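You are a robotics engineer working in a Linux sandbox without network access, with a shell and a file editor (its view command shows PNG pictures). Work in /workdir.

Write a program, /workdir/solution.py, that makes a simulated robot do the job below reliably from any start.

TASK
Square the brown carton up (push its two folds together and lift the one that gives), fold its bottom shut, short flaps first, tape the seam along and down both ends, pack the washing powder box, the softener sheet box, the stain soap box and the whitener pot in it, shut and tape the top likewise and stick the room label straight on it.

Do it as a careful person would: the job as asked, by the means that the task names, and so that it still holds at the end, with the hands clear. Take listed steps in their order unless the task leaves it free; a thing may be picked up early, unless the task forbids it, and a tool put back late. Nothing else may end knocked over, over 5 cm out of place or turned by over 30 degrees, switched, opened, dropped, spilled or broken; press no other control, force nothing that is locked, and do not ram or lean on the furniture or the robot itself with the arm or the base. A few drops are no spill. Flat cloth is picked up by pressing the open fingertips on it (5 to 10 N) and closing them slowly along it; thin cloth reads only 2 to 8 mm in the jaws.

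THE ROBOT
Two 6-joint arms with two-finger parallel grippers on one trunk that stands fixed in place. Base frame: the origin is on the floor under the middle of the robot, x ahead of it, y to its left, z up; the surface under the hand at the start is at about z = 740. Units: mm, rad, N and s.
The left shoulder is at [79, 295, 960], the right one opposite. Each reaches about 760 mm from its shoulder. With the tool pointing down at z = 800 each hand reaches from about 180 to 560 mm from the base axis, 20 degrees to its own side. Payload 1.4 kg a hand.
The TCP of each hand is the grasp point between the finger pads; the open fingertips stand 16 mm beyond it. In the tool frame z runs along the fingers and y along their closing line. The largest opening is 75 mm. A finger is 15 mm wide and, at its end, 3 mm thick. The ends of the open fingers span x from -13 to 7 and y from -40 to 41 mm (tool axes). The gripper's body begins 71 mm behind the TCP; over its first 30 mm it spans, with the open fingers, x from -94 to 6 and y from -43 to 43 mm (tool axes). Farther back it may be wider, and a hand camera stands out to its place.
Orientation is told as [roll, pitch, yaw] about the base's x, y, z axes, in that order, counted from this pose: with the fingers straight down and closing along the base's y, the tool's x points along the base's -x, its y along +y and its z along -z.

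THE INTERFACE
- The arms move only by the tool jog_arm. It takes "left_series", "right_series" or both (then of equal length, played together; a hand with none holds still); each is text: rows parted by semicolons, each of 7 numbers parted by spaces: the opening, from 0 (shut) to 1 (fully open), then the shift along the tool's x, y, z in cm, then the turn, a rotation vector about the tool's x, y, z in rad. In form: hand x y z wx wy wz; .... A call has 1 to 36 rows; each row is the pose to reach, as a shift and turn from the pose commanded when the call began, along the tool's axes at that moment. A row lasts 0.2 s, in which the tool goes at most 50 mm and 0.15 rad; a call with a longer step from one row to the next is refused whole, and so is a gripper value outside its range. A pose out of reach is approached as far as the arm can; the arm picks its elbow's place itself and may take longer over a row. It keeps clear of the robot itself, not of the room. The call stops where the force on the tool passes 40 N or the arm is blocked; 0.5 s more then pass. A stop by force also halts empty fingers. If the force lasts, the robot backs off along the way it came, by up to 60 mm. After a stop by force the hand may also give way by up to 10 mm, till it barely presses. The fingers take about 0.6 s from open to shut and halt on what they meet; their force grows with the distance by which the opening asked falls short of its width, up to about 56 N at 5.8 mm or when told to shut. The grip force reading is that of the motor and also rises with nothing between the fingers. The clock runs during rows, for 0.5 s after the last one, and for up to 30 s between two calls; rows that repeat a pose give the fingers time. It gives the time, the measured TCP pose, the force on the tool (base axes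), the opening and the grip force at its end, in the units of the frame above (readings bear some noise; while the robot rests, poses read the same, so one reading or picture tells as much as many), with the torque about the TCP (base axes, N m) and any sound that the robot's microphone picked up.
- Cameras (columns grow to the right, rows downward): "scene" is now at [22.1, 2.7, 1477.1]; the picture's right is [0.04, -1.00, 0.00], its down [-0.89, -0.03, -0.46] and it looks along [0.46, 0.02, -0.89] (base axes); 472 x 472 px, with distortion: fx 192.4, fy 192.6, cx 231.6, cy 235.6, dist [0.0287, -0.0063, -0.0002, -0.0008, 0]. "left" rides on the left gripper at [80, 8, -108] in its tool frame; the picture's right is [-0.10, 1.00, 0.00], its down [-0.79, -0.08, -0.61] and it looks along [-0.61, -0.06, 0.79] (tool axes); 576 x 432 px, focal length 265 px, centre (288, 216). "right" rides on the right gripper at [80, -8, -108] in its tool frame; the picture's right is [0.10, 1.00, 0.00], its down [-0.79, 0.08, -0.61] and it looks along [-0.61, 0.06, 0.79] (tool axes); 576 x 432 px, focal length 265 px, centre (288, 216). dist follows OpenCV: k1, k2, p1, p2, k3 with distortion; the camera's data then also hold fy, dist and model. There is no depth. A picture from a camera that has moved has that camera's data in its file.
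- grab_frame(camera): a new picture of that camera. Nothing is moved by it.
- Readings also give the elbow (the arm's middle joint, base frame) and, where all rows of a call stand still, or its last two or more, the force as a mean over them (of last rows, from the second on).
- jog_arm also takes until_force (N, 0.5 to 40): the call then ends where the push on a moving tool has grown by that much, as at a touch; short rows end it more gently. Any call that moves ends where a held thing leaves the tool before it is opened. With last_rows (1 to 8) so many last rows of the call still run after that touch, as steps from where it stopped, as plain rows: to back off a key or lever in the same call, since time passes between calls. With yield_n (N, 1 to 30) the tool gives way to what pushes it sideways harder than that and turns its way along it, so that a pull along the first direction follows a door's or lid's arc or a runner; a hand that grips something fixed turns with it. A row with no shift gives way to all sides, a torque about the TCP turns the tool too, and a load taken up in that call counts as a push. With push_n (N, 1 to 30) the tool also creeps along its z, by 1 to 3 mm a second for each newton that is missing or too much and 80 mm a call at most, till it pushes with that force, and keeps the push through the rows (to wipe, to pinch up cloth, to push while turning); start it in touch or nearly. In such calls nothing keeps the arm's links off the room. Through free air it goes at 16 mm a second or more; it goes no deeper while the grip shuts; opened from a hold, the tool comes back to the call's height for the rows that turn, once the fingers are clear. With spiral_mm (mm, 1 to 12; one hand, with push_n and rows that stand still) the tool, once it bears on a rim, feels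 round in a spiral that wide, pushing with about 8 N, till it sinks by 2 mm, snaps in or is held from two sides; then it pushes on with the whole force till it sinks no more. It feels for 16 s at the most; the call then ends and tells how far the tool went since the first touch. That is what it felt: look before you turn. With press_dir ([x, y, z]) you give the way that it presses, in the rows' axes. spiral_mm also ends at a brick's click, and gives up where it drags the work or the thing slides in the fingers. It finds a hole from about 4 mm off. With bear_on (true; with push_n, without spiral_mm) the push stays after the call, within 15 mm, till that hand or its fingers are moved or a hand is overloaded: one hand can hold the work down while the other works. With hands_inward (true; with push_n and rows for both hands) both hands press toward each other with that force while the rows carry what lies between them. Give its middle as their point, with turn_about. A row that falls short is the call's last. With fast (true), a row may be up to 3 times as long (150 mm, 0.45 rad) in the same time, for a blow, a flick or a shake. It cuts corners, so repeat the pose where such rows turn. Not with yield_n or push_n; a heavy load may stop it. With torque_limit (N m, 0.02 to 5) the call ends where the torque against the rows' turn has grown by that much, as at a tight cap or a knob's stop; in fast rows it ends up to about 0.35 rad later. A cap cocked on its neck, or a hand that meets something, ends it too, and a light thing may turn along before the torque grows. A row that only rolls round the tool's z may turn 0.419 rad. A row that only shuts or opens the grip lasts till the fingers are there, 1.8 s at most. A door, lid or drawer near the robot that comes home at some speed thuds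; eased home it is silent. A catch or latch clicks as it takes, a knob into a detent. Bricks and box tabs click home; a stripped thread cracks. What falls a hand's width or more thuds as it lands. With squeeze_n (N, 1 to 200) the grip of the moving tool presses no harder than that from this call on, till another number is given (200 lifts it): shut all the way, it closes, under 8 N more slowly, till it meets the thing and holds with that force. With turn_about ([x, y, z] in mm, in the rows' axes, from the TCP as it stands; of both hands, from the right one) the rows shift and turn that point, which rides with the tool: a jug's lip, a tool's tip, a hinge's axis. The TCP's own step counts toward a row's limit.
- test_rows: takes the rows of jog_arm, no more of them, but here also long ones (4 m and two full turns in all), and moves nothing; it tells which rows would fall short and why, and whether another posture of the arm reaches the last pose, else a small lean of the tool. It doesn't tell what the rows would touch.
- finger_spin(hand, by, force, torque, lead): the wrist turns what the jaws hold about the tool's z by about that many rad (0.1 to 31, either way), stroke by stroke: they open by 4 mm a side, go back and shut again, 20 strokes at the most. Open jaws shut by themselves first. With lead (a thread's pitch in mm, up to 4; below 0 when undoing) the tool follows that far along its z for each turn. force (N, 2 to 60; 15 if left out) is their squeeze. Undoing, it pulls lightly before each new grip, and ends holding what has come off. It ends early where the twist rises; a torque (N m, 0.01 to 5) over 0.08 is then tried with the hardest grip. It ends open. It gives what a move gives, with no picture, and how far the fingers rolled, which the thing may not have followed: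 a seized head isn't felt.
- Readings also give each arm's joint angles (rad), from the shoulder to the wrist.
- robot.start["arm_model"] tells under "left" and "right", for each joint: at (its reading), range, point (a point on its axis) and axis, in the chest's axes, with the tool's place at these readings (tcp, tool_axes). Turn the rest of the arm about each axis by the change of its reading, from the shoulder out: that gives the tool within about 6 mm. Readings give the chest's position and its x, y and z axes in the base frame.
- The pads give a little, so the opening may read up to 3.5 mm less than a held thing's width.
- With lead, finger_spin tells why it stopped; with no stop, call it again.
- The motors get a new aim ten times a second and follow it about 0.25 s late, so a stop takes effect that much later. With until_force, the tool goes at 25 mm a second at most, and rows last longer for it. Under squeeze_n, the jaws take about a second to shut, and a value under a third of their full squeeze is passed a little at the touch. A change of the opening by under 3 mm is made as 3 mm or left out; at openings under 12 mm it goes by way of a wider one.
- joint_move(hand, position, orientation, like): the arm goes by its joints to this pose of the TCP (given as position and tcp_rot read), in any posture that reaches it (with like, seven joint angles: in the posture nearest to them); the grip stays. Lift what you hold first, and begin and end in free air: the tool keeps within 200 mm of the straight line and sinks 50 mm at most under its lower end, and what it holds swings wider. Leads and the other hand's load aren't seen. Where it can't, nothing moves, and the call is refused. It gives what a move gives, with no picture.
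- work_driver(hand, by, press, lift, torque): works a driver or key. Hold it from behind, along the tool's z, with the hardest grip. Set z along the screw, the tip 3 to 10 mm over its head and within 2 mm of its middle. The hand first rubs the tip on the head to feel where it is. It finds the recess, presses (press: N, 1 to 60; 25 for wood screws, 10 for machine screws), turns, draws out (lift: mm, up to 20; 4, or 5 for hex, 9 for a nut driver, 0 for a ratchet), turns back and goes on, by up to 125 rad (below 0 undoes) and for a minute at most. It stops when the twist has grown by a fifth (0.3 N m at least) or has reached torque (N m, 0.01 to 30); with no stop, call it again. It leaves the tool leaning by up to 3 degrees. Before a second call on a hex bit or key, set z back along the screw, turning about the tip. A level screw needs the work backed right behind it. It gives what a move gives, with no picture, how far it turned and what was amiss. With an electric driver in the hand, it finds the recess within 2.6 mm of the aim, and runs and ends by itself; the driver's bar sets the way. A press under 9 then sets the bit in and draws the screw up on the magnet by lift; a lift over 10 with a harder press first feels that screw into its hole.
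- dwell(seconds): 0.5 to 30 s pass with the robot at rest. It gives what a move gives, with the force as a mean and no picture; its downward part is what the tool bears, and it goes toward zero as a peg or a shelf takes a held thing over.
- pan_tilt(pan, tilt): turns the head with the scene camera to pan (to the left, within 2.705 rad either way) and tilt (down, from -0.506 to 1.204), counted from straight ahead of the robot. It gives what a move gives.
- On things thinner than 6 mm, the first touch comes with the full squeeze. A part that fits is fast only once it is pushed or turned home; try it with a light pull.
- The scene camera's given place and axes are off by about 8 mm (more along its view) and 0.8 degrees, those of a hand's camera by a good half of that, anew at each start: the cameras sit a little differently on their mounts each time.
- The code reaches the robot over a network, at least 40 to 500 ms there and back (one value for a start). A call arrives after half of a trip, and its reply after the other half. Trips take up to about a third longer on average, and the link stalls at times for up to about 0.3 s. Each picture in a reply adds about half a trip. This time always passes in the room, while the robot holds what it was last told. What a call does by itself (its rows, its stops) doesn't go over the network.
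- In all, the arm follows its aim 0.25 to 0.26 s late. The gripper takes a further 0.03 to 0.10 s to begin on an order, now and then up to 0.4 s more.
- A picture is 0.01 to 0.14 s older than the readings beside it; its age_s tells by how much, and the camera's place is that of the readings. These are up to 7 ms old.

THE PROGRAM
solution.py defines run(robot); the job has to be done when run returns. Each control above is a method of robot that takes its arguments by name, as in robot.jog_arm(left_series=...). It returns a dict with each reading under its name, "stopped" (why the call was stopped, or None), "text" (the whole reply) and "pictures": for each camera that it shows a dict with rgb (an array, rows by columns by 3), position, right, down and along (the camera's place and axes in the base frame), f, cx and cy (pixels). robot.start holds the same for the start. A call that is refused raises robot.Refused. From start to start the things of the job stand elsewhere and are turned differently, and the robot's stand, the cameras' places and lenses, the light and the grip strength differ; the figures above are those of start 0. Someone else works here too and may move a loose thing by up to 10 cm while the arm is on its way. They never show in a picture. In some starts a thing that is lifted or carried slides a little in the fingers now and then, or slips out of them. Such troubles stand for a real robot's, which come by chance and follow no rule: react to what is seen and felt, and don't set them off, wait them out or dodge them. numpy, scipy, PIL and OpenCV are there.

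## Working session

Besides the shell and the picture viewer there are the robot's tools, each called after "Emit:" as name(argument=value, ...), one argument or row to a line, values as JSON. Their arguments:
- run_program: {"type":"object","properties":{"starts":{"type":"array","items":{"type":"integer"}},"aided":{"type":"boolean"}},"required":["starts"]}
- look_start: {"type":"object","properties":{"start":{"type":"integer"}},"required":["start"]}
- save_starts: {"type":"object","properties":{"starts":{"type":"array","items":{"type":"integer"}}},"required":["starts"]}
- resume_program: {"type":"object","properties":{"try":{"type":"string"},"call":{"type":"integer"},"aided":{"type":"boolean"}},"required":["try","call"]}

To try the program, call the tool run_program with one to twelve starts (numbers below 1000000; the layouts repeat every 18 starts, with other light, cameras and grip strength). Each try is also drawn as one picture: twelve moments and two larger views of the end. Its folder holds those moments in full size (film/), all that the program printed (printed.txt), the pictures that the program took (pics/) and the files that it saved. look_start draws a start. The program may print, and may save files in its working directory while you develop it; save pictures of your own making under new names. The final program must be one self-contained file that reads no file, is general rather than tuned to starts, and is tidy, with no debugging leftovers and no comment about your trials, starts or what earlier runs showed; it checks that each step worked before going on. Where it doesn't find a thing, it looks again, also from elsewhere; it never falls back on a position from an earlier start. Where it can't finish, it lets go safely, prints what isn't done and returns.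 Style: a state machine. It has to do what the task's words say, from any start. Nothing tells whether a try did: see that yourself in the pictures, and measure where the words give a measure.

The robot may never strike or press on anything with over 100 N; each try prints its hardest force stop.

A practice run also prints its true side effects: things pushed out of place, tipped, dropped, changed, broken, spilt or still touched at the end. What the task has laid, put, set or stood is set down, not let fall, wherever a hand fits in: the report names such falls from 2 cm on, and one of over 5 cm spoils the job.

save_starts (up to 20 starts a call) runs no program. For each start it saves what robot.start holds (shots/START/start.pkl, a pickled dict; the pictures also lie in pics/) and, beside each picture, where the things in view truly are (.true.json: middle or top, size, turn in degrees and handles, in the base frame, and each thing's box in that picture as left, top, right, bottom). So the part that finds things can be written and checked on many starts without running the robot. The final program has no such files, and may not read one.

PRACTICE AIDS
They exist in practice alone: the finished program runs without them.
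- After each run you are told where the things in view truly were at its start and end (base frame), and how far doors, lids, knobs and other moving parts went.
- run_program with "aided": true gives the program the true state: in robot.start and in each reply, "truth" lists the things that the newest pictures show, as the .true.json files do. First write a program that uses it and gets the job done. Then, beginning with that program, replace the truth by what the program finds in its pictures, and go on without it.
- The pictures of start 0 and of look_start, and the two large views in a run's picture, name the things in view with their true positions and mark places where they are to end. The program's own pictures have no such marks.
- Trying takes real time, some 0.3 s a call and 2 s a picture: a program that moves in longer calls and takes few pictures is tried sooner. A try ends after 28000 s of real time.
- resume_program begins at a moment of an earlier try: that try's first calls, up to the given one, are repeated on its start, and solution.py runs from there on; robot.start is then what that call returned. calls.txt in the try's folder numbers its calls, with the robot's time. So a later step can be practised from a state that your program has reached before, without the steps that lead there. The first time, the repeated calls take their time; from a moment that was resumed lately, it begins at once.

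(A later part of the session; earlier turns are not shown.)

```bash
cd /workdir && ls -la . src dev && wc -l src/*.py dev/*.py && cat src/a_core.py
```

```text
.:
total 52
drwxr-xr-x  9 agent agent  4096 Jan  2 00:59 .
drwxr-xr-x 22 root  root   4096 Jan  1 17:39 ..
drwxr-xr-x  3 agent agent  4096 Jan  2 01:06 dev
drwxr-xr-x  2 agent agent  4096 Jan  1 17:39 pics
drwxr-xr-x 81 agent agent  4096 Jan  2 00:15 runs
drwxr-xr-x 20 agent agent  4096 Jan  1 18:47 shots
-rw-r--r--  1 agent agent   156 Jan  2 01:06 solution.py
drwxr-xr-x  2 agent agent  4096 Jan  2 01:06 src
drwxr-xr-x  3 agent agent  4096 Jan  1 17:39 start0
drwxr-xr-x  2 agent agent  4096 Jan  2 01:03 tmp

dev:
total 144
drwxr-xr-x 3 agent agent  4096 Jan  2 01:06 .
drwxr-xr-x 9 agent agent  4096 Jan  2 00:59 ..
drwxr-xr-x 2 agent agent  4096 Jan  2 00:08 __pycache__
-rw-r--r-- 1 agent agent   587 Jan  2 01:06 build.py
-rw-r--r-- 1 agent agent  8406 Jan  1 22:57 col.py
-rw-r--r-- 1 agent agent  1298 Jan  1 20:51 dry.py
-rw-r--r-- 1 agent agent  1619 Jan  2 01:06 dry2.py
-rw-r--r-- 1 agent agent  2328 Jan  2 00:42 fit.py
-rw-r--r-- 1 agent agent  4419 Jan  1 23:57 gun.py
-rw-r--r-- 1 agent agent  6224 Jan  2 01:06 harness.py
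-rw-r--r-- 1 agent agent 11954 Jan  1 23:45 lib.py
-rw-r--r-- 1 agent agent  1878 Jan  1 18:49 lib0.py
-rw-r--r-- 1 agent agent   713 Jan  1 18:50 mont.py
-rw-r--r-- 1 agent agent 56831 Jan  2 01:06 prog.py
-rw-r--r-- 1 agent agent  8038 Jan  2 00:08 st.py
-rw-r--r-- 1 agent agent   567 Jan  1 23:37 vis.py

src:
total 68
drwxr-xr-x 2 agent agent  4096 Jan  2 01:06 .
drwxr-xr-x 9 agent agent  4096 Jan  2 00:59 ..
-rw-r--r-- 1 agent agent 10392 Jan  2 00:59 a_core.py
-rw-r--r-- 1 agent agent 13996 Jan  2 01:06 b_see.py
-rw-r--r-- 1 agent agent 10194 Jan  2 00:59 c_rig.py
-rw-r--r-- 1 agent agent 16031 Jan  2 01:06 d_job.py
-rw-r--r-- 1 agent agent   101 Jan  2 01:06 z_run.py
   289 src/a_core.py
   309 src/b_see.py
   201 src/c_rig.py
   296 src/d_job.py
     6 src/z_run.py
     9 dev/build.py
   150 dev/col.py
    23 dev/dry.py
    25 dev/dry2.py
    42 dev/fit.py
    82 dev/gun.py
    98 dev/harness.py
   215 dev/lib.py
    35 dev/lib0.py
    15 dev/mont.py
  1193 dev/prog.py
   137 dev/st.py
    11 dev/vis.py
  3136 total
"""Square, fold, tape, pack, shut, tape and label a carton with two arms.

Lengths are in mm, forces in N, joint angles in rad and all other angles in degrees.
"""
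import copy
import itertools
from dataclasses import dataclass, field, replace

import cv2
import numpy as np
from scipy.ndimage import gaussian_filter1d, map_coordinates


class Trouble(Exception):
    """A step did not do what it should."""


# ---------------------------------------------------------------- geometry

def vec(*values):
    return np.array(values, float)


def unit(v):
    return np.asarray(v, float) / np.linalg.norm(v)


def norm(v):
    return float(np.linalg.norm(v))


def ramp(value, start, end):
    """0 up to start, 1 from end on, linear between."""
    return min(1.0, max(0.0, (value - start) / (end - start)))


def wrap(degrees, period=360):
    return (degrees + period / 2) % period - period / 2


def cos(degrees):
    return np.cos(np.radians(degrees))


def sin(degrees):
    return np.sin(np.radians(degrees))


def heading(v):
    return float(np.degrees(np.arctan2(v[1], v[0])))


def rx(a):
    c, s = cos(a), sin(a)
    return np.array([[1, 0, 0], [0, c, -s], [0, s, c]])


def ry(a):
    c, s = cos(a), sin(a)
    return np.array([[c, 0, s], [0, 1, 0], [-s, 0, c]])


def rz(a):
    c, s = cos(a), sin(a)
    return np.array([[c, -s, 0], [s, c, 0], [0, 0, 1]])


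def from_rotvec(w):
    return cv2.Rodrigues(np.asarray(w, float))[0]


def to_rotvec(R):
    return cv2.Rodrigues(np.ascontiguousarray(R))[0].ravel()


def frame(z, x):
    """Axes with the given z and an x as near to the given one as can be."""
    z = unit(z)
    x = unit(x - z * (x @ z))
    return np.column_stack([x, np.cross(z, x), z])


def grid(*axes):
    return np.array(list(itertools.product(*axes)), float)


EX, EY, UP = np.eye(3)
LEVEL = np.eye(3)
DOWN = np.diag([-1.0, 1.0, -1.0])
TABLE = 740.0


def tool(roll=0, pitch=0, yaw=0):
    return rz(yaw) @ ry(pitch) @ rx(roll) @ DOWN


def pointing(azimuth, dip, roll=0):
    """Tool axes with the fingers towards azimuth and dip below level; roll 0 has the camera below."""
    return rz(azimuth) @ ry(dip - 90) @ DOWN @ rz(roll)


# ---------------------------------------------------------------- arms

JOINT_LOW = vec(-2.58, -1.535, 0.035, -1.535, 0.035, -2.059)
JOINT_HIGH = vec(3.019, 2.059, 3.054, 1.535, 3.106, 2.059)
STIFFNESS = vec(80, 80, 80, 11, 11, 11)
FRICTION = vec(7, 17, 18, 18, 17, 19) / 1000
PLAY = vec(3, 1, 0, 0, 2, 2.7) / 1000
UPPER_ARM, FOREARM, FOREARM_RISE, WRIST_DROP = 264, 245, 60, 74
WRIST_TO_TCP = vec(44, 0, 166.3)
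TIP = vec(0, 0, 16)
OPEN, CLOSED, PINCH = 75.0, 1.5, 0.0


def finger(gap, side=1):
    """The end of one finger's pad in the tool frame."""
    return vec(0, side * gap / 2, 16)


def chain(side, q):
    """The joints' places and axes, the TCP and the tool's axes at joint angles q."""
    a = np.degrees(q)
    swing = rz(-side * a[0])
    base = vec(60, 300 * side, 960)
    shoulder = base + 20 * swing[:, 0]
    elbow = shoulder + swing @ ry(a[1]) @ vec(0, 0, UPPER_ARM)
    fore = elbow + swing @ ry(a[1] + a[2] - 90) @ vec(FOREARM, 0, FOREARM_RISE)
    link = swing @ ry(a[1] + a[2] + a[3] - 180)
    wrist = fore - WRIST_DROP * link[:, 2]
    hand = link @ rx(side * (a[4] - 90))
    R = hand @ rz(side * a[5]) @ DOWN
    places = np.array([base, shoulder, elbow, fore, wrist, wrist])
    axes = np.array([-side * UP, swing[:, 1], swing[:, 1], swing[:, 1], side * link[:, 0], side * hand[:, 2]])
    return places, axes, wrist + R @ WRIST_TO_TCP, R


def joints_for(side, p, R):
    """Joint angles for a tool pose, and how far they stay from their limits."""
    wrist = p - R @ WRIST_TO_TCP - vec(60, 300 * side, 960)
    swing = heading(wrist)
    local = rz(-swing) @ R
    tilt = np.arcsin(np.clip(local[1, 2], -1, 1))
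    pitch = np.arctan2(-local[0, 2], -local[2, 2])
    rest = (ry(np.degrees(pitch)) @ rx(np.degrees(tilt))).T @ local @ DOWN
    out = np.hypot(wrist[0], wrist[1]) - 20 + WRIST_DROP * np.sin(pitch)
    up = wrist[2] + WRIST_DROP * np.cos(pitch)
    span, lower = np.hypot(out, up), np.hypot(FOREARM, FOREARM_RISE)
    bend = np.arccos(np.clip((span ** 2 - UPPER_ARM ** 2 - lower ** 2) / (2 * UPPER_ARM * lower), -1, 1))
    shoulder = np.arctan2(out, up) - np.arctan2(lower * np.sin(bend), UPPER_ARM + lower * np.cos(bend))
    elbow = bend - np.arctan2(FOREARM, FOREARM_RISE)
    q = vec(-side * np.radians(swing), shoulder, elbow + np.pi / 2, pitch - shoulder - elbow + np.pi / 2,
            side * tilt + np.pi / 2, side * np.arctan2(rest[1, 0], rest[0, 0]))
    return q, min((q - JOINT_LOW).min(), (JOINT_HIGH - q).min(), (UPPER_ARM + lower - span) / 60)


@dataclass
class Aim:
    """A pose of the TCP, an opening (None keeps it) and the force and torque that the hand exerts."""
    p: np.ndarray
    R: np.ndarray
    gap: float = None
    load: np.ndarray = field(default_factory=lambda: np.zeros(6))

    def at(self, point):
        return self.p + self.R @ point

    def shifted(self, by, **changes):
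        return replace(self, p=self.p + by, **changes)

    def slack(self, **changes):
        return replace(self, load=np.zeros(6), **changes)

    def towards(self, other, t):
        R = self.R @ from_rotvec(to_rotvec(self.R.T @ other.R) * t)
        return Aim(self.p + (other.p - self.p) * t, R, other.gap, self.load + (other.load - self.load) * t)


def put(place, R, gap=None, force=(0, 0, 0), point=TIP):
    """The aim that has a point of the tool at a place, pushing there with a force."""
    lever = R @ point
    return Aim(place - lever, R, gap, np.r_[force, np.cross(lever / 1000, force)])


class Arm:
    """One arm: its calibration, and the commands that make its soft joints go where they should."""

    def __init__(self, name, side, reading):
        self.name, self.side = name, side
        self.offset, self.mount = np.zeros(6), np.zeros(6)
        self.friction = FRICTION.copy()
        self.way = np.zeros(6)
        self.weight, self.weight_at = 0.0, np.zeros(3)
        self.carried = np.zeros((0, 3))
        self.read(reading)
        self.start_afresh(self.width)

    def read(self, reading):
        self.q = np.delete(reading[self.name + '_joint angles'], 2)
        self.told = vec(*reading[self.name + '_position']), vec(*reading[self.name + '_tcp_rot'])
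        self.width = reading[self.name + '_grip_width']
        self.squeeze = reading[self.name + '_grasp_force']

    def start_afresh(self, gap):
        """Take the pose that is read as the one that is commanded."""
        self.sent = self.told[0], tool(*np.degrees(self.told[1]))
        self.aim = replace(self.now(), gap=gap)
        self.turned_at = self.q + self.offset

    def now(self):
        _, _, p, R = chain(self.side, self.q + self.offset - PLAY * self.way)
        return Aim(p, R, self.width)

    def command(self, aim):
        """The pose to ask for so that the hand truly gets to the aim, against load and friction."""
        q = joints_for(self.side, aim.p, aim.R)[0]
        places, axes, _, _ = chain(self.side, q)
        moments = (np.cross(aim.p - places, aim.load[:3]) / 1000 + aim.load[3:]
                   + np.cross(aim.at(self.weight_at) - places, self.weight * UP) / 1000)
        q = q + (axes * moments).sum(1) / STIFFNESS
        gone = q - self.turned_at
        moved = (gone * self.way > 0) | (np.abs(gone) > 0.003)
        self.way = np.where(moved, np.sign(gone), self.way)
        self.turned_at = np.where(moved, q, self.turned_at)
        q = q - self.offset + (0.9 * self.friction + PLAY) * self.way
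        return chain(self.side, np.clip(q, JOINT_LOW + 0.005, JOINT_HIGH - 0.005))[2:]

    def camera(self):
        return vec(80, 8 * self.side, -108)

    def hand_parts(self, aim):
        """Convex sets of points that enclose the fingers, the body, the wrist and the camera."""
        half = (self.width if aim.gap is None else aim.gap) / 2
        parts = [FINGER * (1, s, 1) + (0, s * half, 0) for s in (1, -1)]
        parts += [BODY, WRIST, CAMERA_BOX + self.camera()]
        if len(self.carried):
            parts.append(self.carried)
        return [aim.p + part @ aim.R.T for part in parts]

    def link_balls(self, aim):
        q = joints_for(self.side, aim.p, aim.R)[0]
        places = chain(self.side, q)[0]
        return np.vstack([np.column_stack([np.linspace(places[i], places[i + 1], 7), np.full(7, radius)])
                          for i, radius in ((1, 42), (2, 36), (3, 36))])

    def balls(self, aim):
        """The arm as balls: x, y, z and radius. The part at the shoulder is left out."""
        hand = np.vstack(self.hand_parts(aim))
        return np.vstack([self.link_balls(aim)[3:], np.column_stack([hand, np.zeros(len(hand))])])

    def room(self, aim, blocks):
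        """How freely the arm holds an aim: the least of its clearances and joint margins, in mm."""
        balls = self.balls(aim)
        gaps = [(block.distance(balls[:, :3]) - balls[:, 3]).min() for block in blocks]
        return min([150 * joints_for(self.side, aim.p, aim.R)[1]] + gaps)


FINGER = np.array([(x, y, z) for z in (16, 5, -12, -30, -55, -71) for k in [min(1, (16 - z) / 71)]
                   for x in (7, -3 - 27 * k, -13 - 52 * k) for y in (0, 3 + 22 * k)])
BODY = grid((-94, -44, 6), (-43, 0, 43), (-101, -86, -71))
WRIST = np.array([(-44 + 33 * cos(a), 33 * sin(a), z) for a in range(0, 360, 45) for z in (-120, -145, -170, -195)])
CAMERA_BOX = np.vstack([grid((-15, 15), (-15, 15), (-28, 0)) @ ry(-38).T, [(-25, 0, -10), (-50, 0, -17)]])


@dataclass
class Block:
    """A box that the arms keep away from."""
    centre: np.ndarray
    R: np.ndarray
    half: np.ndarray

    @staticmethod
    def between(low, high):
        low, high = vec(*low), vec(*high)
        return Block((low + high) / 2, LEVEL, (high - low) / 2)

    def distance(self, points):
        d = np.abs((points - self.centre) @ self.R) - self.half
        return np.linalg.norm(np.maximum(d, 0), axis=1) + np.minimum(d.max(1), 0)


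PLATFORM = Block.between((-300, -430, 600), (152, 430, 892))
MAST = Block.between((-85, -35, 890), (5, 35, 1600))
TABLE_TOP = Block.between((0, -900, 600), (1200, 900, TABLE))
LOW_THINGS = Block.between((0, -900, 600), (1200, 900, TABLE + 75))


def ball_gap(a, b):
    return (np.linalg.norm(a[:, None, :3] - b[None, :, :3], axis=2) - a[:, None, 3] - b[None, :, 3]).min()
```

```bash
cd /workdir && cat src/b_see.py
```

```text
# ---------------------------------------------------------------- pictures

# Colours are log(red / green) and log(blue / green), counted from the table's grey.
BROWN, RED, ORANGE = (0.21, -0.28), (0.78, -0.06), (0.56, -0.51)
BLUE, PINK, YELLOW, GREEN = (-0.4, 0.5), (0.45, 0.25), (0.17, -1.3), (-0.75, -0.52)
CARD_FACE = 'lit card'


class View:
    """A picture with its camera; hidden marks the pixels in which the robot sees itself."""

    def __init__(self, picture):
        self.rgb = picture['rgb'].astype(np.float32)
        self.position = vec(*picture['position'])
        self.axes = np.column_stack([picture['right'], picture['down'], picture['along']])
        self.focal = vec(picture['f'], picture.get('fy', picture['f']))
        self.middle = vec(picture['cx'], picture['cy'])
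        self.dist = vec(*picture.get('dist', np.zeros(5)))
        self.hidden = np.zeros(self.rgb.shape[:2], np.uint8)
        self.white = np.full(3, 150.0)
        self.shares = {}

    def posed(self, position, axes):
        view = copy.copy(self)
        view.position, view.axes = position, axes
        return view

    def nudged(self, by):
        """With the camera shifted (mm) and turned (mrad) along its own axes."""
        return self.posed(self.position + self.axes @ by[:3], self.axes @ from_rotvec(by[3:] / 1000))

    def depth(self, points):
        return (points - self.position) @ self.axes[:, 2]

    def project(self, points):
        local = (np.atleast_2d(points) - self.position) @ self.axes
        x, y = (local[:, :2] / np.maximum(local[:, 2:], 5)).T
        if self.dist.any():
            k1, k2, p1, p2, _ = self.dist
            r2 = np.minimum(x * x + y * y, 4)
            gain = 1 + k1 * r2 + k2 * r2 * r2
            x, y = (x * gain + 2 * p1 * x * y + p2 * (r2 + 2 * x * x),
                    y * gain + p1 * (r2 + 2 * y * y) + 2 * p2 * x * y)
        return self.middle + self.focal * np.column_stack([x, y])

    def on_level(self, pixels, z):
        """Where the rays through these pixels meet the height z."""
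        flat = ((np.atleast_2d(pixels) - self.middle) / self.focal).reshape(-1, 1, 2)
        flat = cv2.undistortPoints(flat, np.eye(3), self.dist).reshape(-1, 2)
        rays = np.column_stack([flat, np.ones(len(flat))]) @ self.axes.T
        return self.position + rays * (z - self.position[2]) / np.minimum(rays[:, 2:], -1e-3)

    def paint(self, faces):
        mask = np.zeros(self.hidden.shape, np.uint8)
        for face in faces:
            cv2.fillConvexPoly(mask, np.round(self.project(face) * 8).astype(np.int32), 1, shift=3)
        return mask

    def hide(self, solids, margin):
        for points in solids:
            points = points[self.depth(points) > 15]
            if len(points) > 2:
                cv2.fillConvexPoly(self.hidden, cv2.convexHull(self.project(points).astype(np.int32)), 1)
        self.hidden = cv2.dilate(self.hidden, np.ones((2 * margin + 1,) * 2, np.uint8))

    def sample(self, image, pixels, outside=0.0):
        return map_coordinates(image, [pixels[..., 1], pixels[..., 0]], order=1, cval=outside, output=np.float32)

    def sees(self, points):
        return (self.sample(self.hidden, self.project(points), 1) < 0.01) & (self.depth(points) > 15)

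    def table_colours(self):
        points = grid(range(230, 700, 10), range(-450, 450, 10), [TABLE])
        pixels = self.project(points[self.sees(points)]).astype(int)
        return self.rgb[pixels[:, 1], pixels[:, 0]]

    def chroma(self):
        logs = np.log(self.rgb / self.white.astype(np.float32) + 0.05)
        return logs[..., ::2] - logs[..., 1:2]

    def brightness(self):
        return (self.rgb / self.white.astype(np.float32)).mean(2)

    def share(self, colour):
        """How much of a colour each pixel has, from 0 to about 1."""
        if colour not in self.shares:
            if colour == CARD_FACE:
                share = self.share(BROWN) * np.minimum(self.brightness(), 1)
            else:
                chroma, strength = self.chroma(), norm(colour)
                along = chroma @ vec(*colour) / strength
                across = np.abs(chroma @ vec(-colour[1], colour[0])) / strength
                share = np.clip(along / strength, 0, 1) * np.clip(2 - across / (0.04 + 0.25 * np.abs(along)), 0, 1)
                if colour == BROWN:
                    share *= np.clip(6.5 - 3 * along / strength, 0, 1)
            self.shares[colour] = share.astype(np.float32)
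        return self.shares[colour]

    def patches(self, colour, z, least):
        """The patches of a colour that cover at least so many mm2 at height z, as points on that level."""
        mask = ((self.share(colour) > 0.6) & (self.hidden == 0)).astype(np.uint8)
        count, labels, stats, _ = cv2.connectedComponentsWithStats(mask, connectivity=4)
        found = []
        for label in np.nonzero(stats[1:, cv2.CC_STAT_AREA] >= 12)[0] + 1:
            points = self.on_level(np.argwhere(labels == label)[:, ::-1].astype(float), z)
            middle = points.mean(0)
            area = cv2.contourArea(cv2.convexHull(points[:, :2].astype(np.float32)))
            if area >= least and 120 < middle[0] < 800 and abs(middle[1]) < 650:
                found.append((area, points))
        return [points for _, points in sorted(found, key=lambda item: -item[0])]


def table_grey(views):
    """The colour that the bare table has in these pictures of one camera."""
    colours = np.vstack([view.table_colours() for view in views])
    colours = colours[(colours.mean(1) > 80) & (colours.mean(1) < 225)]
    chroma = np.log(colours[:, ::2] + 1) - np.log(colours[:, 1:2] + 1)
    centre = vec(-0.06, 0.03)
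    for radius in (0.2, 0.15, 0.08, 0.05, 0.04):
        near = np.linalg.norm(chroma - centre, axis=1) < radius
        centre = chroma[near].mean(0)
    return np.median(colours[near], axis=0)


class Edges:
    """Points on the outline of some faces, each paired with the nearest edge of a colour in the picture."""

    def __init__(self, view, faces, colour, reach):
        corners = view.project(np.vstack(faces))
        spots, first = [], 0
        for face in faces:
            for i in range(len(face)):
                a, b = first + i, first + (i + 1) % len(face)
                count = int(np.clip(norm(corners[b] - corners[a]) / 6, 1, 20))
                spots += [(a, b, (k + 0.5) / count) for k in range(count)]
            first += len(face)
        a, b, t = np.array(spots).T
        self.a, self.b, self.t = a.astype(int), b.astype(int), t[:, None]
        pixels = self.pixels(view, faces)
        normal = (corners[self.b] - corners[self.a])[:, ::-1] * (1, -1)
        normal /= np.linalg.norm(normal, axis=1, keepdims=True) + 1e-9
        painted = view.paint(faces)
        ahead, behind = (view.sample(painted, pixels + s * normal, 1) for s in (2, -2))
        normal *= np.sign(behind - ahead)[:, None]
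        keep = (np.minimum(ahead, behind) < 0.05) & (np.maximum(ahead, behind) > 0.5)
        keep &= view.sample(view.hidden, pixels, 1) < 0.01
        self.expected = int(keep.sum())

        steps = np.arange(-reach - 2, reach + 2.1, 0.5)
        lines = pixels[:, None] + steps[:, None] * normal[:, None]
        fall = -2 * gaussian_filter1d(view.sample(view.share(colour), lines), 2, axis=1, order=1)
        fall[view.sample(view.hidden, lines + 2 * normal[:, None], 1) > 0.01] = 0
        best = 3 + (fall * np.exp(-0.5 * (steps / reach) ** 2))[:, 3:-3].argmax(1)
        before, peak, after = (fall[np.arange(len(best)), best + k] for k in (-1, 0, 1))
        keep &= (peak > 0.07) & (peak >= before) & (peak >= after) & (before * after > 0)
        offset = steps[best] + 0.25 * (before - after) / np.minimum(before - 2 * peak + after, -1e-9)
        self.a, self.b, self.t, self.normal = self.a[keep], self.b[keep], self.t[keep], normal[keep]
        self.found = (pixels + offset[:, None] * normal)[keep]

    def pixels(self, view, faces):
        corners = np.vstack(faces)
        return view.project(corners[self.a] * (1 - self.t) + corners[self.b] * self.t)

    def misses(self, view, faces):
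        return ((self.pixels(view, faces) - self.found) * self.normal).sum(1)


@dataclass
class Fit:
    x: np.ndarray
    matched: int
    expected: int

    def good(self, share=0.6, least=25):
        return self.matched >= max(least, share * self.expected)


def fit_outlines(scene, guess, spread, reaches, also=None):
    """Fit parameters x so that the outlines of scene(x), a list of (view, faces, colour), lie on the edges seen.

    spread is how far x may be from the guess, reaches are the search widths (px) of the rounds, and also(x)
    may give further misses.
    """
    guess, spread = np.asarray(guess, float), np.asarray(spread, float)
    x = guess.copy()
    for reach in reaches:
        edges = [Edges(*item, reach) for item in scene(x)]

        def misses(values):
            parts = [e.misses(view, faces) for e, (view, faces, _) in zip(edges, scene(values))]
            return np.concatenate(parts + ([also(values)] if also else []))

        now = misses(x)
        slopes = np.column_stack([(misses(x + step) - now) * 100 for step in np.diag(spread) / 100])
        step, noise = np.zeros(len(x)), max(1.2, reach / 4)
        for _ in range(6):
            weights = 1 / (1 + ((now + slopes @ step) / noise) ** 2) / noise ** 2
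            step = -np.linalg.solve(slopes.T @ (weights[:, None] * slopes) + np.eye(len(x)),
                                    slopes.T @ (weights * now) + (x - guess) / spread)
        x = x + step * spread
    return Fit(x, int((np.abs(misses(x)) < 1.6).sum()), sum(e.expected for e in edges))


def best_overlap(scene, candidates):
    """The candidate whose faces cover most of their colour and least else."""
    def gain(x):
        total = 0.0
        for view, faces, colour in scene(x):
            inside = (view.paint(faces) > view.hidden)
            total += (view.share(colour)[inside] - 0.5).sum() / view.focal[0] ** 2
        return total
    return max(candidates, key=gain)


def fingertips(views):
    """The pixels of the two open fingertips, which stay dark in all pictures of one hand's camera."""
    brightest = np.max([view.rgb.mean(2) for view in views], axis=0)
    tips = []
    for left in (175, 321):
        window = brightest[150:225, left:left + 80]
        dark = window < (np.percentile(window, 70) + np.percentile(window, 4)) / 2
        labels = cv2.connectedComponents(dark.astype(np.uint8))[1]
        rows, columns = np.nonzero(labels == np.bincount(labels[-1], dark[-1]).argmax())
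        tips.append((left + columns[rows <= rows.min() + 3].mean(), 150 + rows.min()))
    return np.array(tips)


# ---------------------------------------------------------------- shapes

LONG, SHORT, HEIGHT, FLAP, CARD = 220.0, 150.0, 96.0, 75.0, 3.3
NEAR, FAR, RIGHT, LEFT = range(4)


def placed(faces, origin, R):
    return [origin + face @ R.T for face in faces]


def strip(half, y0, z0, y1, z1):
    return np.array([(-half, y0, z0), (half, y0, z0), (half, y1, z1), (-half, y1, z1)])


FLAT_TOP = [strip(120, 182.5, 7.5, 36, 12.5), strip(123.5, 36, 12.5, -184, 12.5)]


def flat_faces(x, y, yaw):
    """The upper side of the flat carton; its short wall lies on the left."""
    return placed(FLAT_TOP, vec(x, y, TABLE), rz(yaw))


@dataclass
class Carton:
    """The opened carton: x runs along its long walls, z along the tube, and the flaps count from straight."""
    centre: np.ndarray
    R: np.ndarray
    corner: float = 90.0
    upper: tuple = (0, 0, 0, 0)
    lower: tuple = (0, 0, 0, 0)

    @property
    def yaw(self):
        return heading(self.R[:, 0])

    def at(self, x, y, z):
        return self.centre + self.R @ vec(x, y, z)

    def wall(self, index):
        """The middle of a wall, its outward normal and its half length along it, in the carton's axes."""
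        along = vec(sin(self.corner), cos(self.corner), 0)
        sign = 1 if index in (FAR, LEFT) else -1
        if index in (NEAR, FAR):
            return sign * along * LONG / 2, sign * EX, EY * SHORT / 2
        return sign * EY * SHORT / 2, sign * np.cross(UP, along), along * LONG / 2

    def faces(self):
        faces = []
        for index in range(4):
            middle, normal, half = self.wall(index)
            rise = UP * HEIGHT / 2
            middle = middle + normal * CARD / 2
            faces.append(np.array([middle - half - rise, middle + half - rise, middle + half + rise,
                                   middle - half + rise]))
            for sign, angle in ((1, self.upper[index]), (-1, self.lower[index])):
                hinge = middle + sign * (rise + UP * CARD * sin(angle) * (index in (RIGHT, LEFT)))
                end = hinge + FLAP * (sign * UP * cos(angle) - normal * sin(angle))
                faces.append(np.array([hinge - half, hinge + half, end + half, end - half]))
        return placed(faces, self.centre, self.R)

    def panels(self):
        blocks = []
        for a, b, _, d in self.faces():
            R = np.column_stack([unit(b - a), unit(d - a), unit(np.cross(b - a, d - a))])
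            blocks.append(Block((b + d) / 2, R, vec(norm(b - a) / 2, norm(d - a) / 2, 1)))
        return blocks

    def bulk(self):
        points = (np.vstack(self.faces()) - self.centre) @ self.R
        low, high = points.min(0), points.max(0)
        return Block(self.centre + self.R @ (low + high) / 2, self.R, (high - low) / 2)

    def flap_point(self, index, inward, up, along=0):
        """A point given from the middle of an upper flap's hinge; along counts to the left or ahead."""
        middle, normal, half = self.wall(index)
        return self.at(*(middle - normal * (inward + CARD / 2) + UP * (HEIGHT / 2 + up) + unit(half) * along))

    def flap_push(self, index, inward, up):
        """The direction that turns an upper flap shut at that point."""
        return self.R @ unit(-self.wall(index)[1] * up - UP * max(inward, 0))
```

```bash
cd /workdir && cat src/c_rig.py && cat src/z_run.py
```

```text
# ---------------------------------------------------------------- the robot

ROW_SHIFT, ROW_TURN, ROWS_PER_CALL = 48.0, 0.145, 36
HEAD_TILT = 1.1


class Rig:
    """Moves both arms in true coordinates and takes pictures with the true camera poses."""

    def __init__(self, robot):
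        self.robot = robot
        self.left, self.right = Arm('left', 1, robot.start), Arm('right', -1, robot.start)
        self.arms = {'left': self.left, 'right': self.right}
        self.scene_error = np.zeros(6)
        self.whites = {}
        self.fixed = [PLATFORM, MAST]
        self.heard = []
        self.unsure = set()

    def call(self, control, **arguments):
        try:
            reply = getattr(self.robot, control)(**arguments)
        except self.robot.Refused as refusal:
            raise Trouble(f'{control} was refused: {refusal}')
        if 'left_position' in reply:
            for arm in self.arms.values():
                arm.read(reply)
        self.heard += [line for line in reply['text'].split('\n') if line.startswith('heard')]
        return reply

    def wait(self, seconds):
        self.call('dwell', seconds=seconds)

    def move(self, pace=40, rows=1, hold=1, **aims):
        """Go straight from aim to aim, by at most pace mm a row and in at least so many rows for each."""
        aims = {name: way if isinstance(way, list) else [way] for name, way in aims.items()}
        last = {name: self.arms[name].aim for name in aims}
        steps = []
        for targets in zip(*aims.values()):
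            targets = {name: replace(aim, gap=last[name].gap) if aim.gap is None else aim
                       for name, aim in zip(aims, targets)}
            count = max([rows] + [int(np.ceil(max(norm(aim.p - last[name].p) / pace,
                                                  norm(to_rotvec(last[name].R.T @ aim.R)) / 0.12)))
                                  for name, aim in targets.items()])
            steps += [{name: last[name].towards(aim, (k + 1) / count) for name, aim in targets.items()}
                      for k in range(count)]
            last = targets
        self.play(steps + steps[-1:] * hold)

    def play(self, steps):
        """Send steps, each a dict of aims, as rows."""
        for step in steps:
            for name, aim in step.items():
                if joints_for(self.arms[name].side, aim.p, aim.R)[1] < -0.12:
                    raise Trouble(f'the {name} hand cannot reach {np.round(aim.p)}')
        for _ in range(8):
            steps = self.send(steps)
            if not steps:
                return
        raise Trouble('the arms keep stopping')

    def send(self, steps):
        """Play steps and give back those that are left after a harmless stop."""
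        arms = [self.arms[name] for name in steps[0]]
        rows, last = [], [Aim(*arm.sent) for arm in arms]
        for index, step in enumerate(steps):
            poses = [Aim(*arm.command(step[arm.name]), step[arm.name].gap) for arm in arms]
            count = int(max(max(norm(b.p - a.p) / ROW_SHIFT, norm(to_rotvec(a.R.T @ b.R)) / ROW_TURN)
                            for a, b in zip(last, poses))) + 1
            rows += [(index, [a.towards(b, (k + 1) / count) for a, b in zip(last, poses)]) for k in range(count)]
            last = poses
        for first in range(0, len(rows), ROWS_PER_CALL):
            part = rows[first:first + ROWS_PER_CALL]
            series = {}
            for i, arm in enumerate(arms):
                p, R = arm.sent
                series[arm.name + '_series'] = '; '.join(
                    ' '.join(f'{value:.5f}' for value in (min(1, poses[i].gap / OPEN), *((poses[i].p - p) @ R / 10),
                                                          *to_rotvec(R.T @ poses[i].R))) for _, poses in part)
            reply = self.call('jog_arm', **series)
            for arm, pose in zip(arms, part[-1][1]):
                arm.sent, arm.aim = (pose.p, pose.R), steps[part[-1][0]][arm.name]
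            if 'out of reach' in reply['text']:
                self.unsure.update(arm.name for arm in arms)
            if reply['stopped']:
                for arm in arms:
                    arm.start_afresh(arm.aim.gap)
                    self.unsure.add(arm.name)
                if 'left the tool' not in reply['text']:
                    raise Trouble(f'the arm was stopped: {reply["stopped"]}')
                row = int(reply['text'].split('stopped in row ')[1].split()[0].strip(':;,'))
                return steps[part[min(row, len(part)) - 1][0]:]
        return []

    def follow(self, point=TIP, rows=2, repeats=0, gain=0.6, limit=30, **aims):
        """Go through aims one call each, making up for the distance by which a point of each hand lags."""
        extra = {name: np.zeros(3) for name in aims}
        stations = list(zip(*aims.values()))
        for index, targets in enumerate(stations + stations[-1:] * repeats):
            self.move(rows=rows, hold=0, **{name: aim.shifted(extra[name]) for name, aim in zip(aims, targets)})
            worst = 0
            for name, aim in zip(aims, targets):
                lag = aim.at(point) - self.arms[name].now().at(point)
                extra[name] = np.clip(extra[name] + gain * lag, -limit, limit)
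                worst = max(worst, norm(lag))
            if index >= len(stations) - 1 and worst < 3:
                break

    def resync(self, arm):
        """Make sure which pose the robot takes as commanded."""
        self.call('joint_move', hand=arm.name, position=arm.told[0].tolist(), orientation=arm.told[1].tolist(),
                  like=np.insert(arm.q, 2, 0).tolist())
        self.unsure.discard(arm.name)

    def route(self, arm, stations, count):
        """Aims along straight lines in joint angles."""
        angles = np.array([joints_for(arm.side, aim.p, aim.R)[0] for aim in stations])
        way = np.r_[0, np.cumsum(np.abs(np.diff(angles, axis=0) * (2.5, 2.5, 2, 1, 1, 1)).max(1) + 1e-6)]
        count = count or max(2, int(way[-1] / 0.11) + 1)
        return [Aim(*chain(arm.side, vec(*(np.interp(s, way, column) for column in angles.T)))[2:], stations[-1].gap)
                for s in np.linspace(0, way[-1], count + 1)[1:]]

    def plan(self, goals, blocks):
        """Routes that keep clear of the blocks and of the other arm, and by how much they fall short of that."""
        blocks = self.fixed + blocks
        starts = {name: arm.aim.slack() for name, arm in self.arms.items()}

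        def rooms(step):
            poses = {**starts, **step}
            apart = ball_gap(*(self.arms[name].balls(poses[name]) for name in poses))
            return [apart] + [self.arms[name].room(aim, blocks) for name, aim in step.items()]

        needed = np.minimum(25, np.minimum(rooms({name: starts[name] for name in goals}), rooms(goals)) - 4)
        best = None
        for rise, fall, aside in ((0, 0, 0), (70, 0, 0), (0, 70, 0), (70, 70, 0), (60, 60, 110), (140, 140, 0),
                                  (120, 120, 200), (0, 120, 200), (120, 0, 200)):
            stations = {}
            for name, goal in goals.items():
                out = EY * self.arms[name].side * aside
                stations[name] = [starts[name], starts[name].shifted(UP * rise + out * (rise > 0)),
                                  goal.shifted(UP * fall + out * (fall > 0)), goal]
            count = max(len(self.route(self.arms[name], way, 0)) for name, way in stations.items())
            routes = {name: self.route(self.arms[name], way, count) for name, way in stations.items()}
            spare = min((rooms(dict(zip(routes, step))) - needed).min() for step in zip(*routes.values()))
            if best is None or spare > best[0]:
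                best = spare, routes
            if spare >= 0:
                break
        return best

    def travel(self, blocks, **goals):
        """Bring hands through free air to their goals."""
        for name in self.unsure & set(goals):
            arm = self.arms[name]
            arm.start_afresh(arm.aim.gap)
            self.resync(arm)
        spare, routes = self.plan(goals, blocks)
        if spare < -12 and len(goals) > 1:
            for name in sorted(goals, key=lambda n: -self.plan({n: goals[n]}, blocks)[0]):
                self.travel(blocks, **{name: goals[name]})
        elif spare < -20:
            raise Trouble(f'no free way for the {list(goals)[0]} hand')
        else:
            self.move(pace=45, **routes)

    def snap(self, camera):
        """A picture as the robot gives it, with the robot's own parts marked."""
        view = View(self.call('grab_frame', camera=camera)['pictures'][camera])
        if camera == 'scene':
            seen = view.nudged(self.scene_error)
        else:
            arm = self.arms[camera]
            _, _, p, R = chain(arm.side, arm.q)
            view.angles = arm.q - PLAY * arm.way
            view.mounted = (view.position - p) @ R, R.T @ view.axes
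            seen = self.hand_view(arm, view, arm.offset, arm.mount)
        solids = [grid(np.linspace(-100, 150, 6), np.linspace(-425, 425, 30), (860, 890))]
        for arm in self.arms.values():
            now = arm.now()
            solids += arm.hand_parts(now)[:4 if arm.name == camera else 5]
            for link in arm.link_balls(now).reshape(3, 7, 4)[:0 if arm.name == camera else 3]:
                solids.append((link[:, None, :3] + link[:, None, 3:] * grid(*[(-0.8, 0.8)] * 3)).reshape(-1, 3))
        seen.hide(solids, 2 if camera == 'scene' else 6)
        seen.white = self.whites.get(camera, seen.white)
        return seen

    @staticmethod
    def hand_view(arm, view, offset, mount):
        _, _, p, R = chain(arm.side, view.angles + offset)
        return view.posed(p + R @ view.mounted[0], R @ view.mounted[1]).nudged(mount)

    @staticmethod
    def looking(arm, target, R, distance, angle=17):
        """The aim that shows a target to the hand's camera, clear of the fingers."""
        return put(target, R, OPEN, point=arm.camera() + distance * vec(-sin(angle), 0, cos(angle)))

    def parked(self, name):
        side = self.arms[name].side
        return Aim(vec(230, 480 * side, 1000), tool(0, 0, 40 * side))


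def run(robot):
    job = Job(robot)
    step = job.get_ready
    while step:
        step = step()
```

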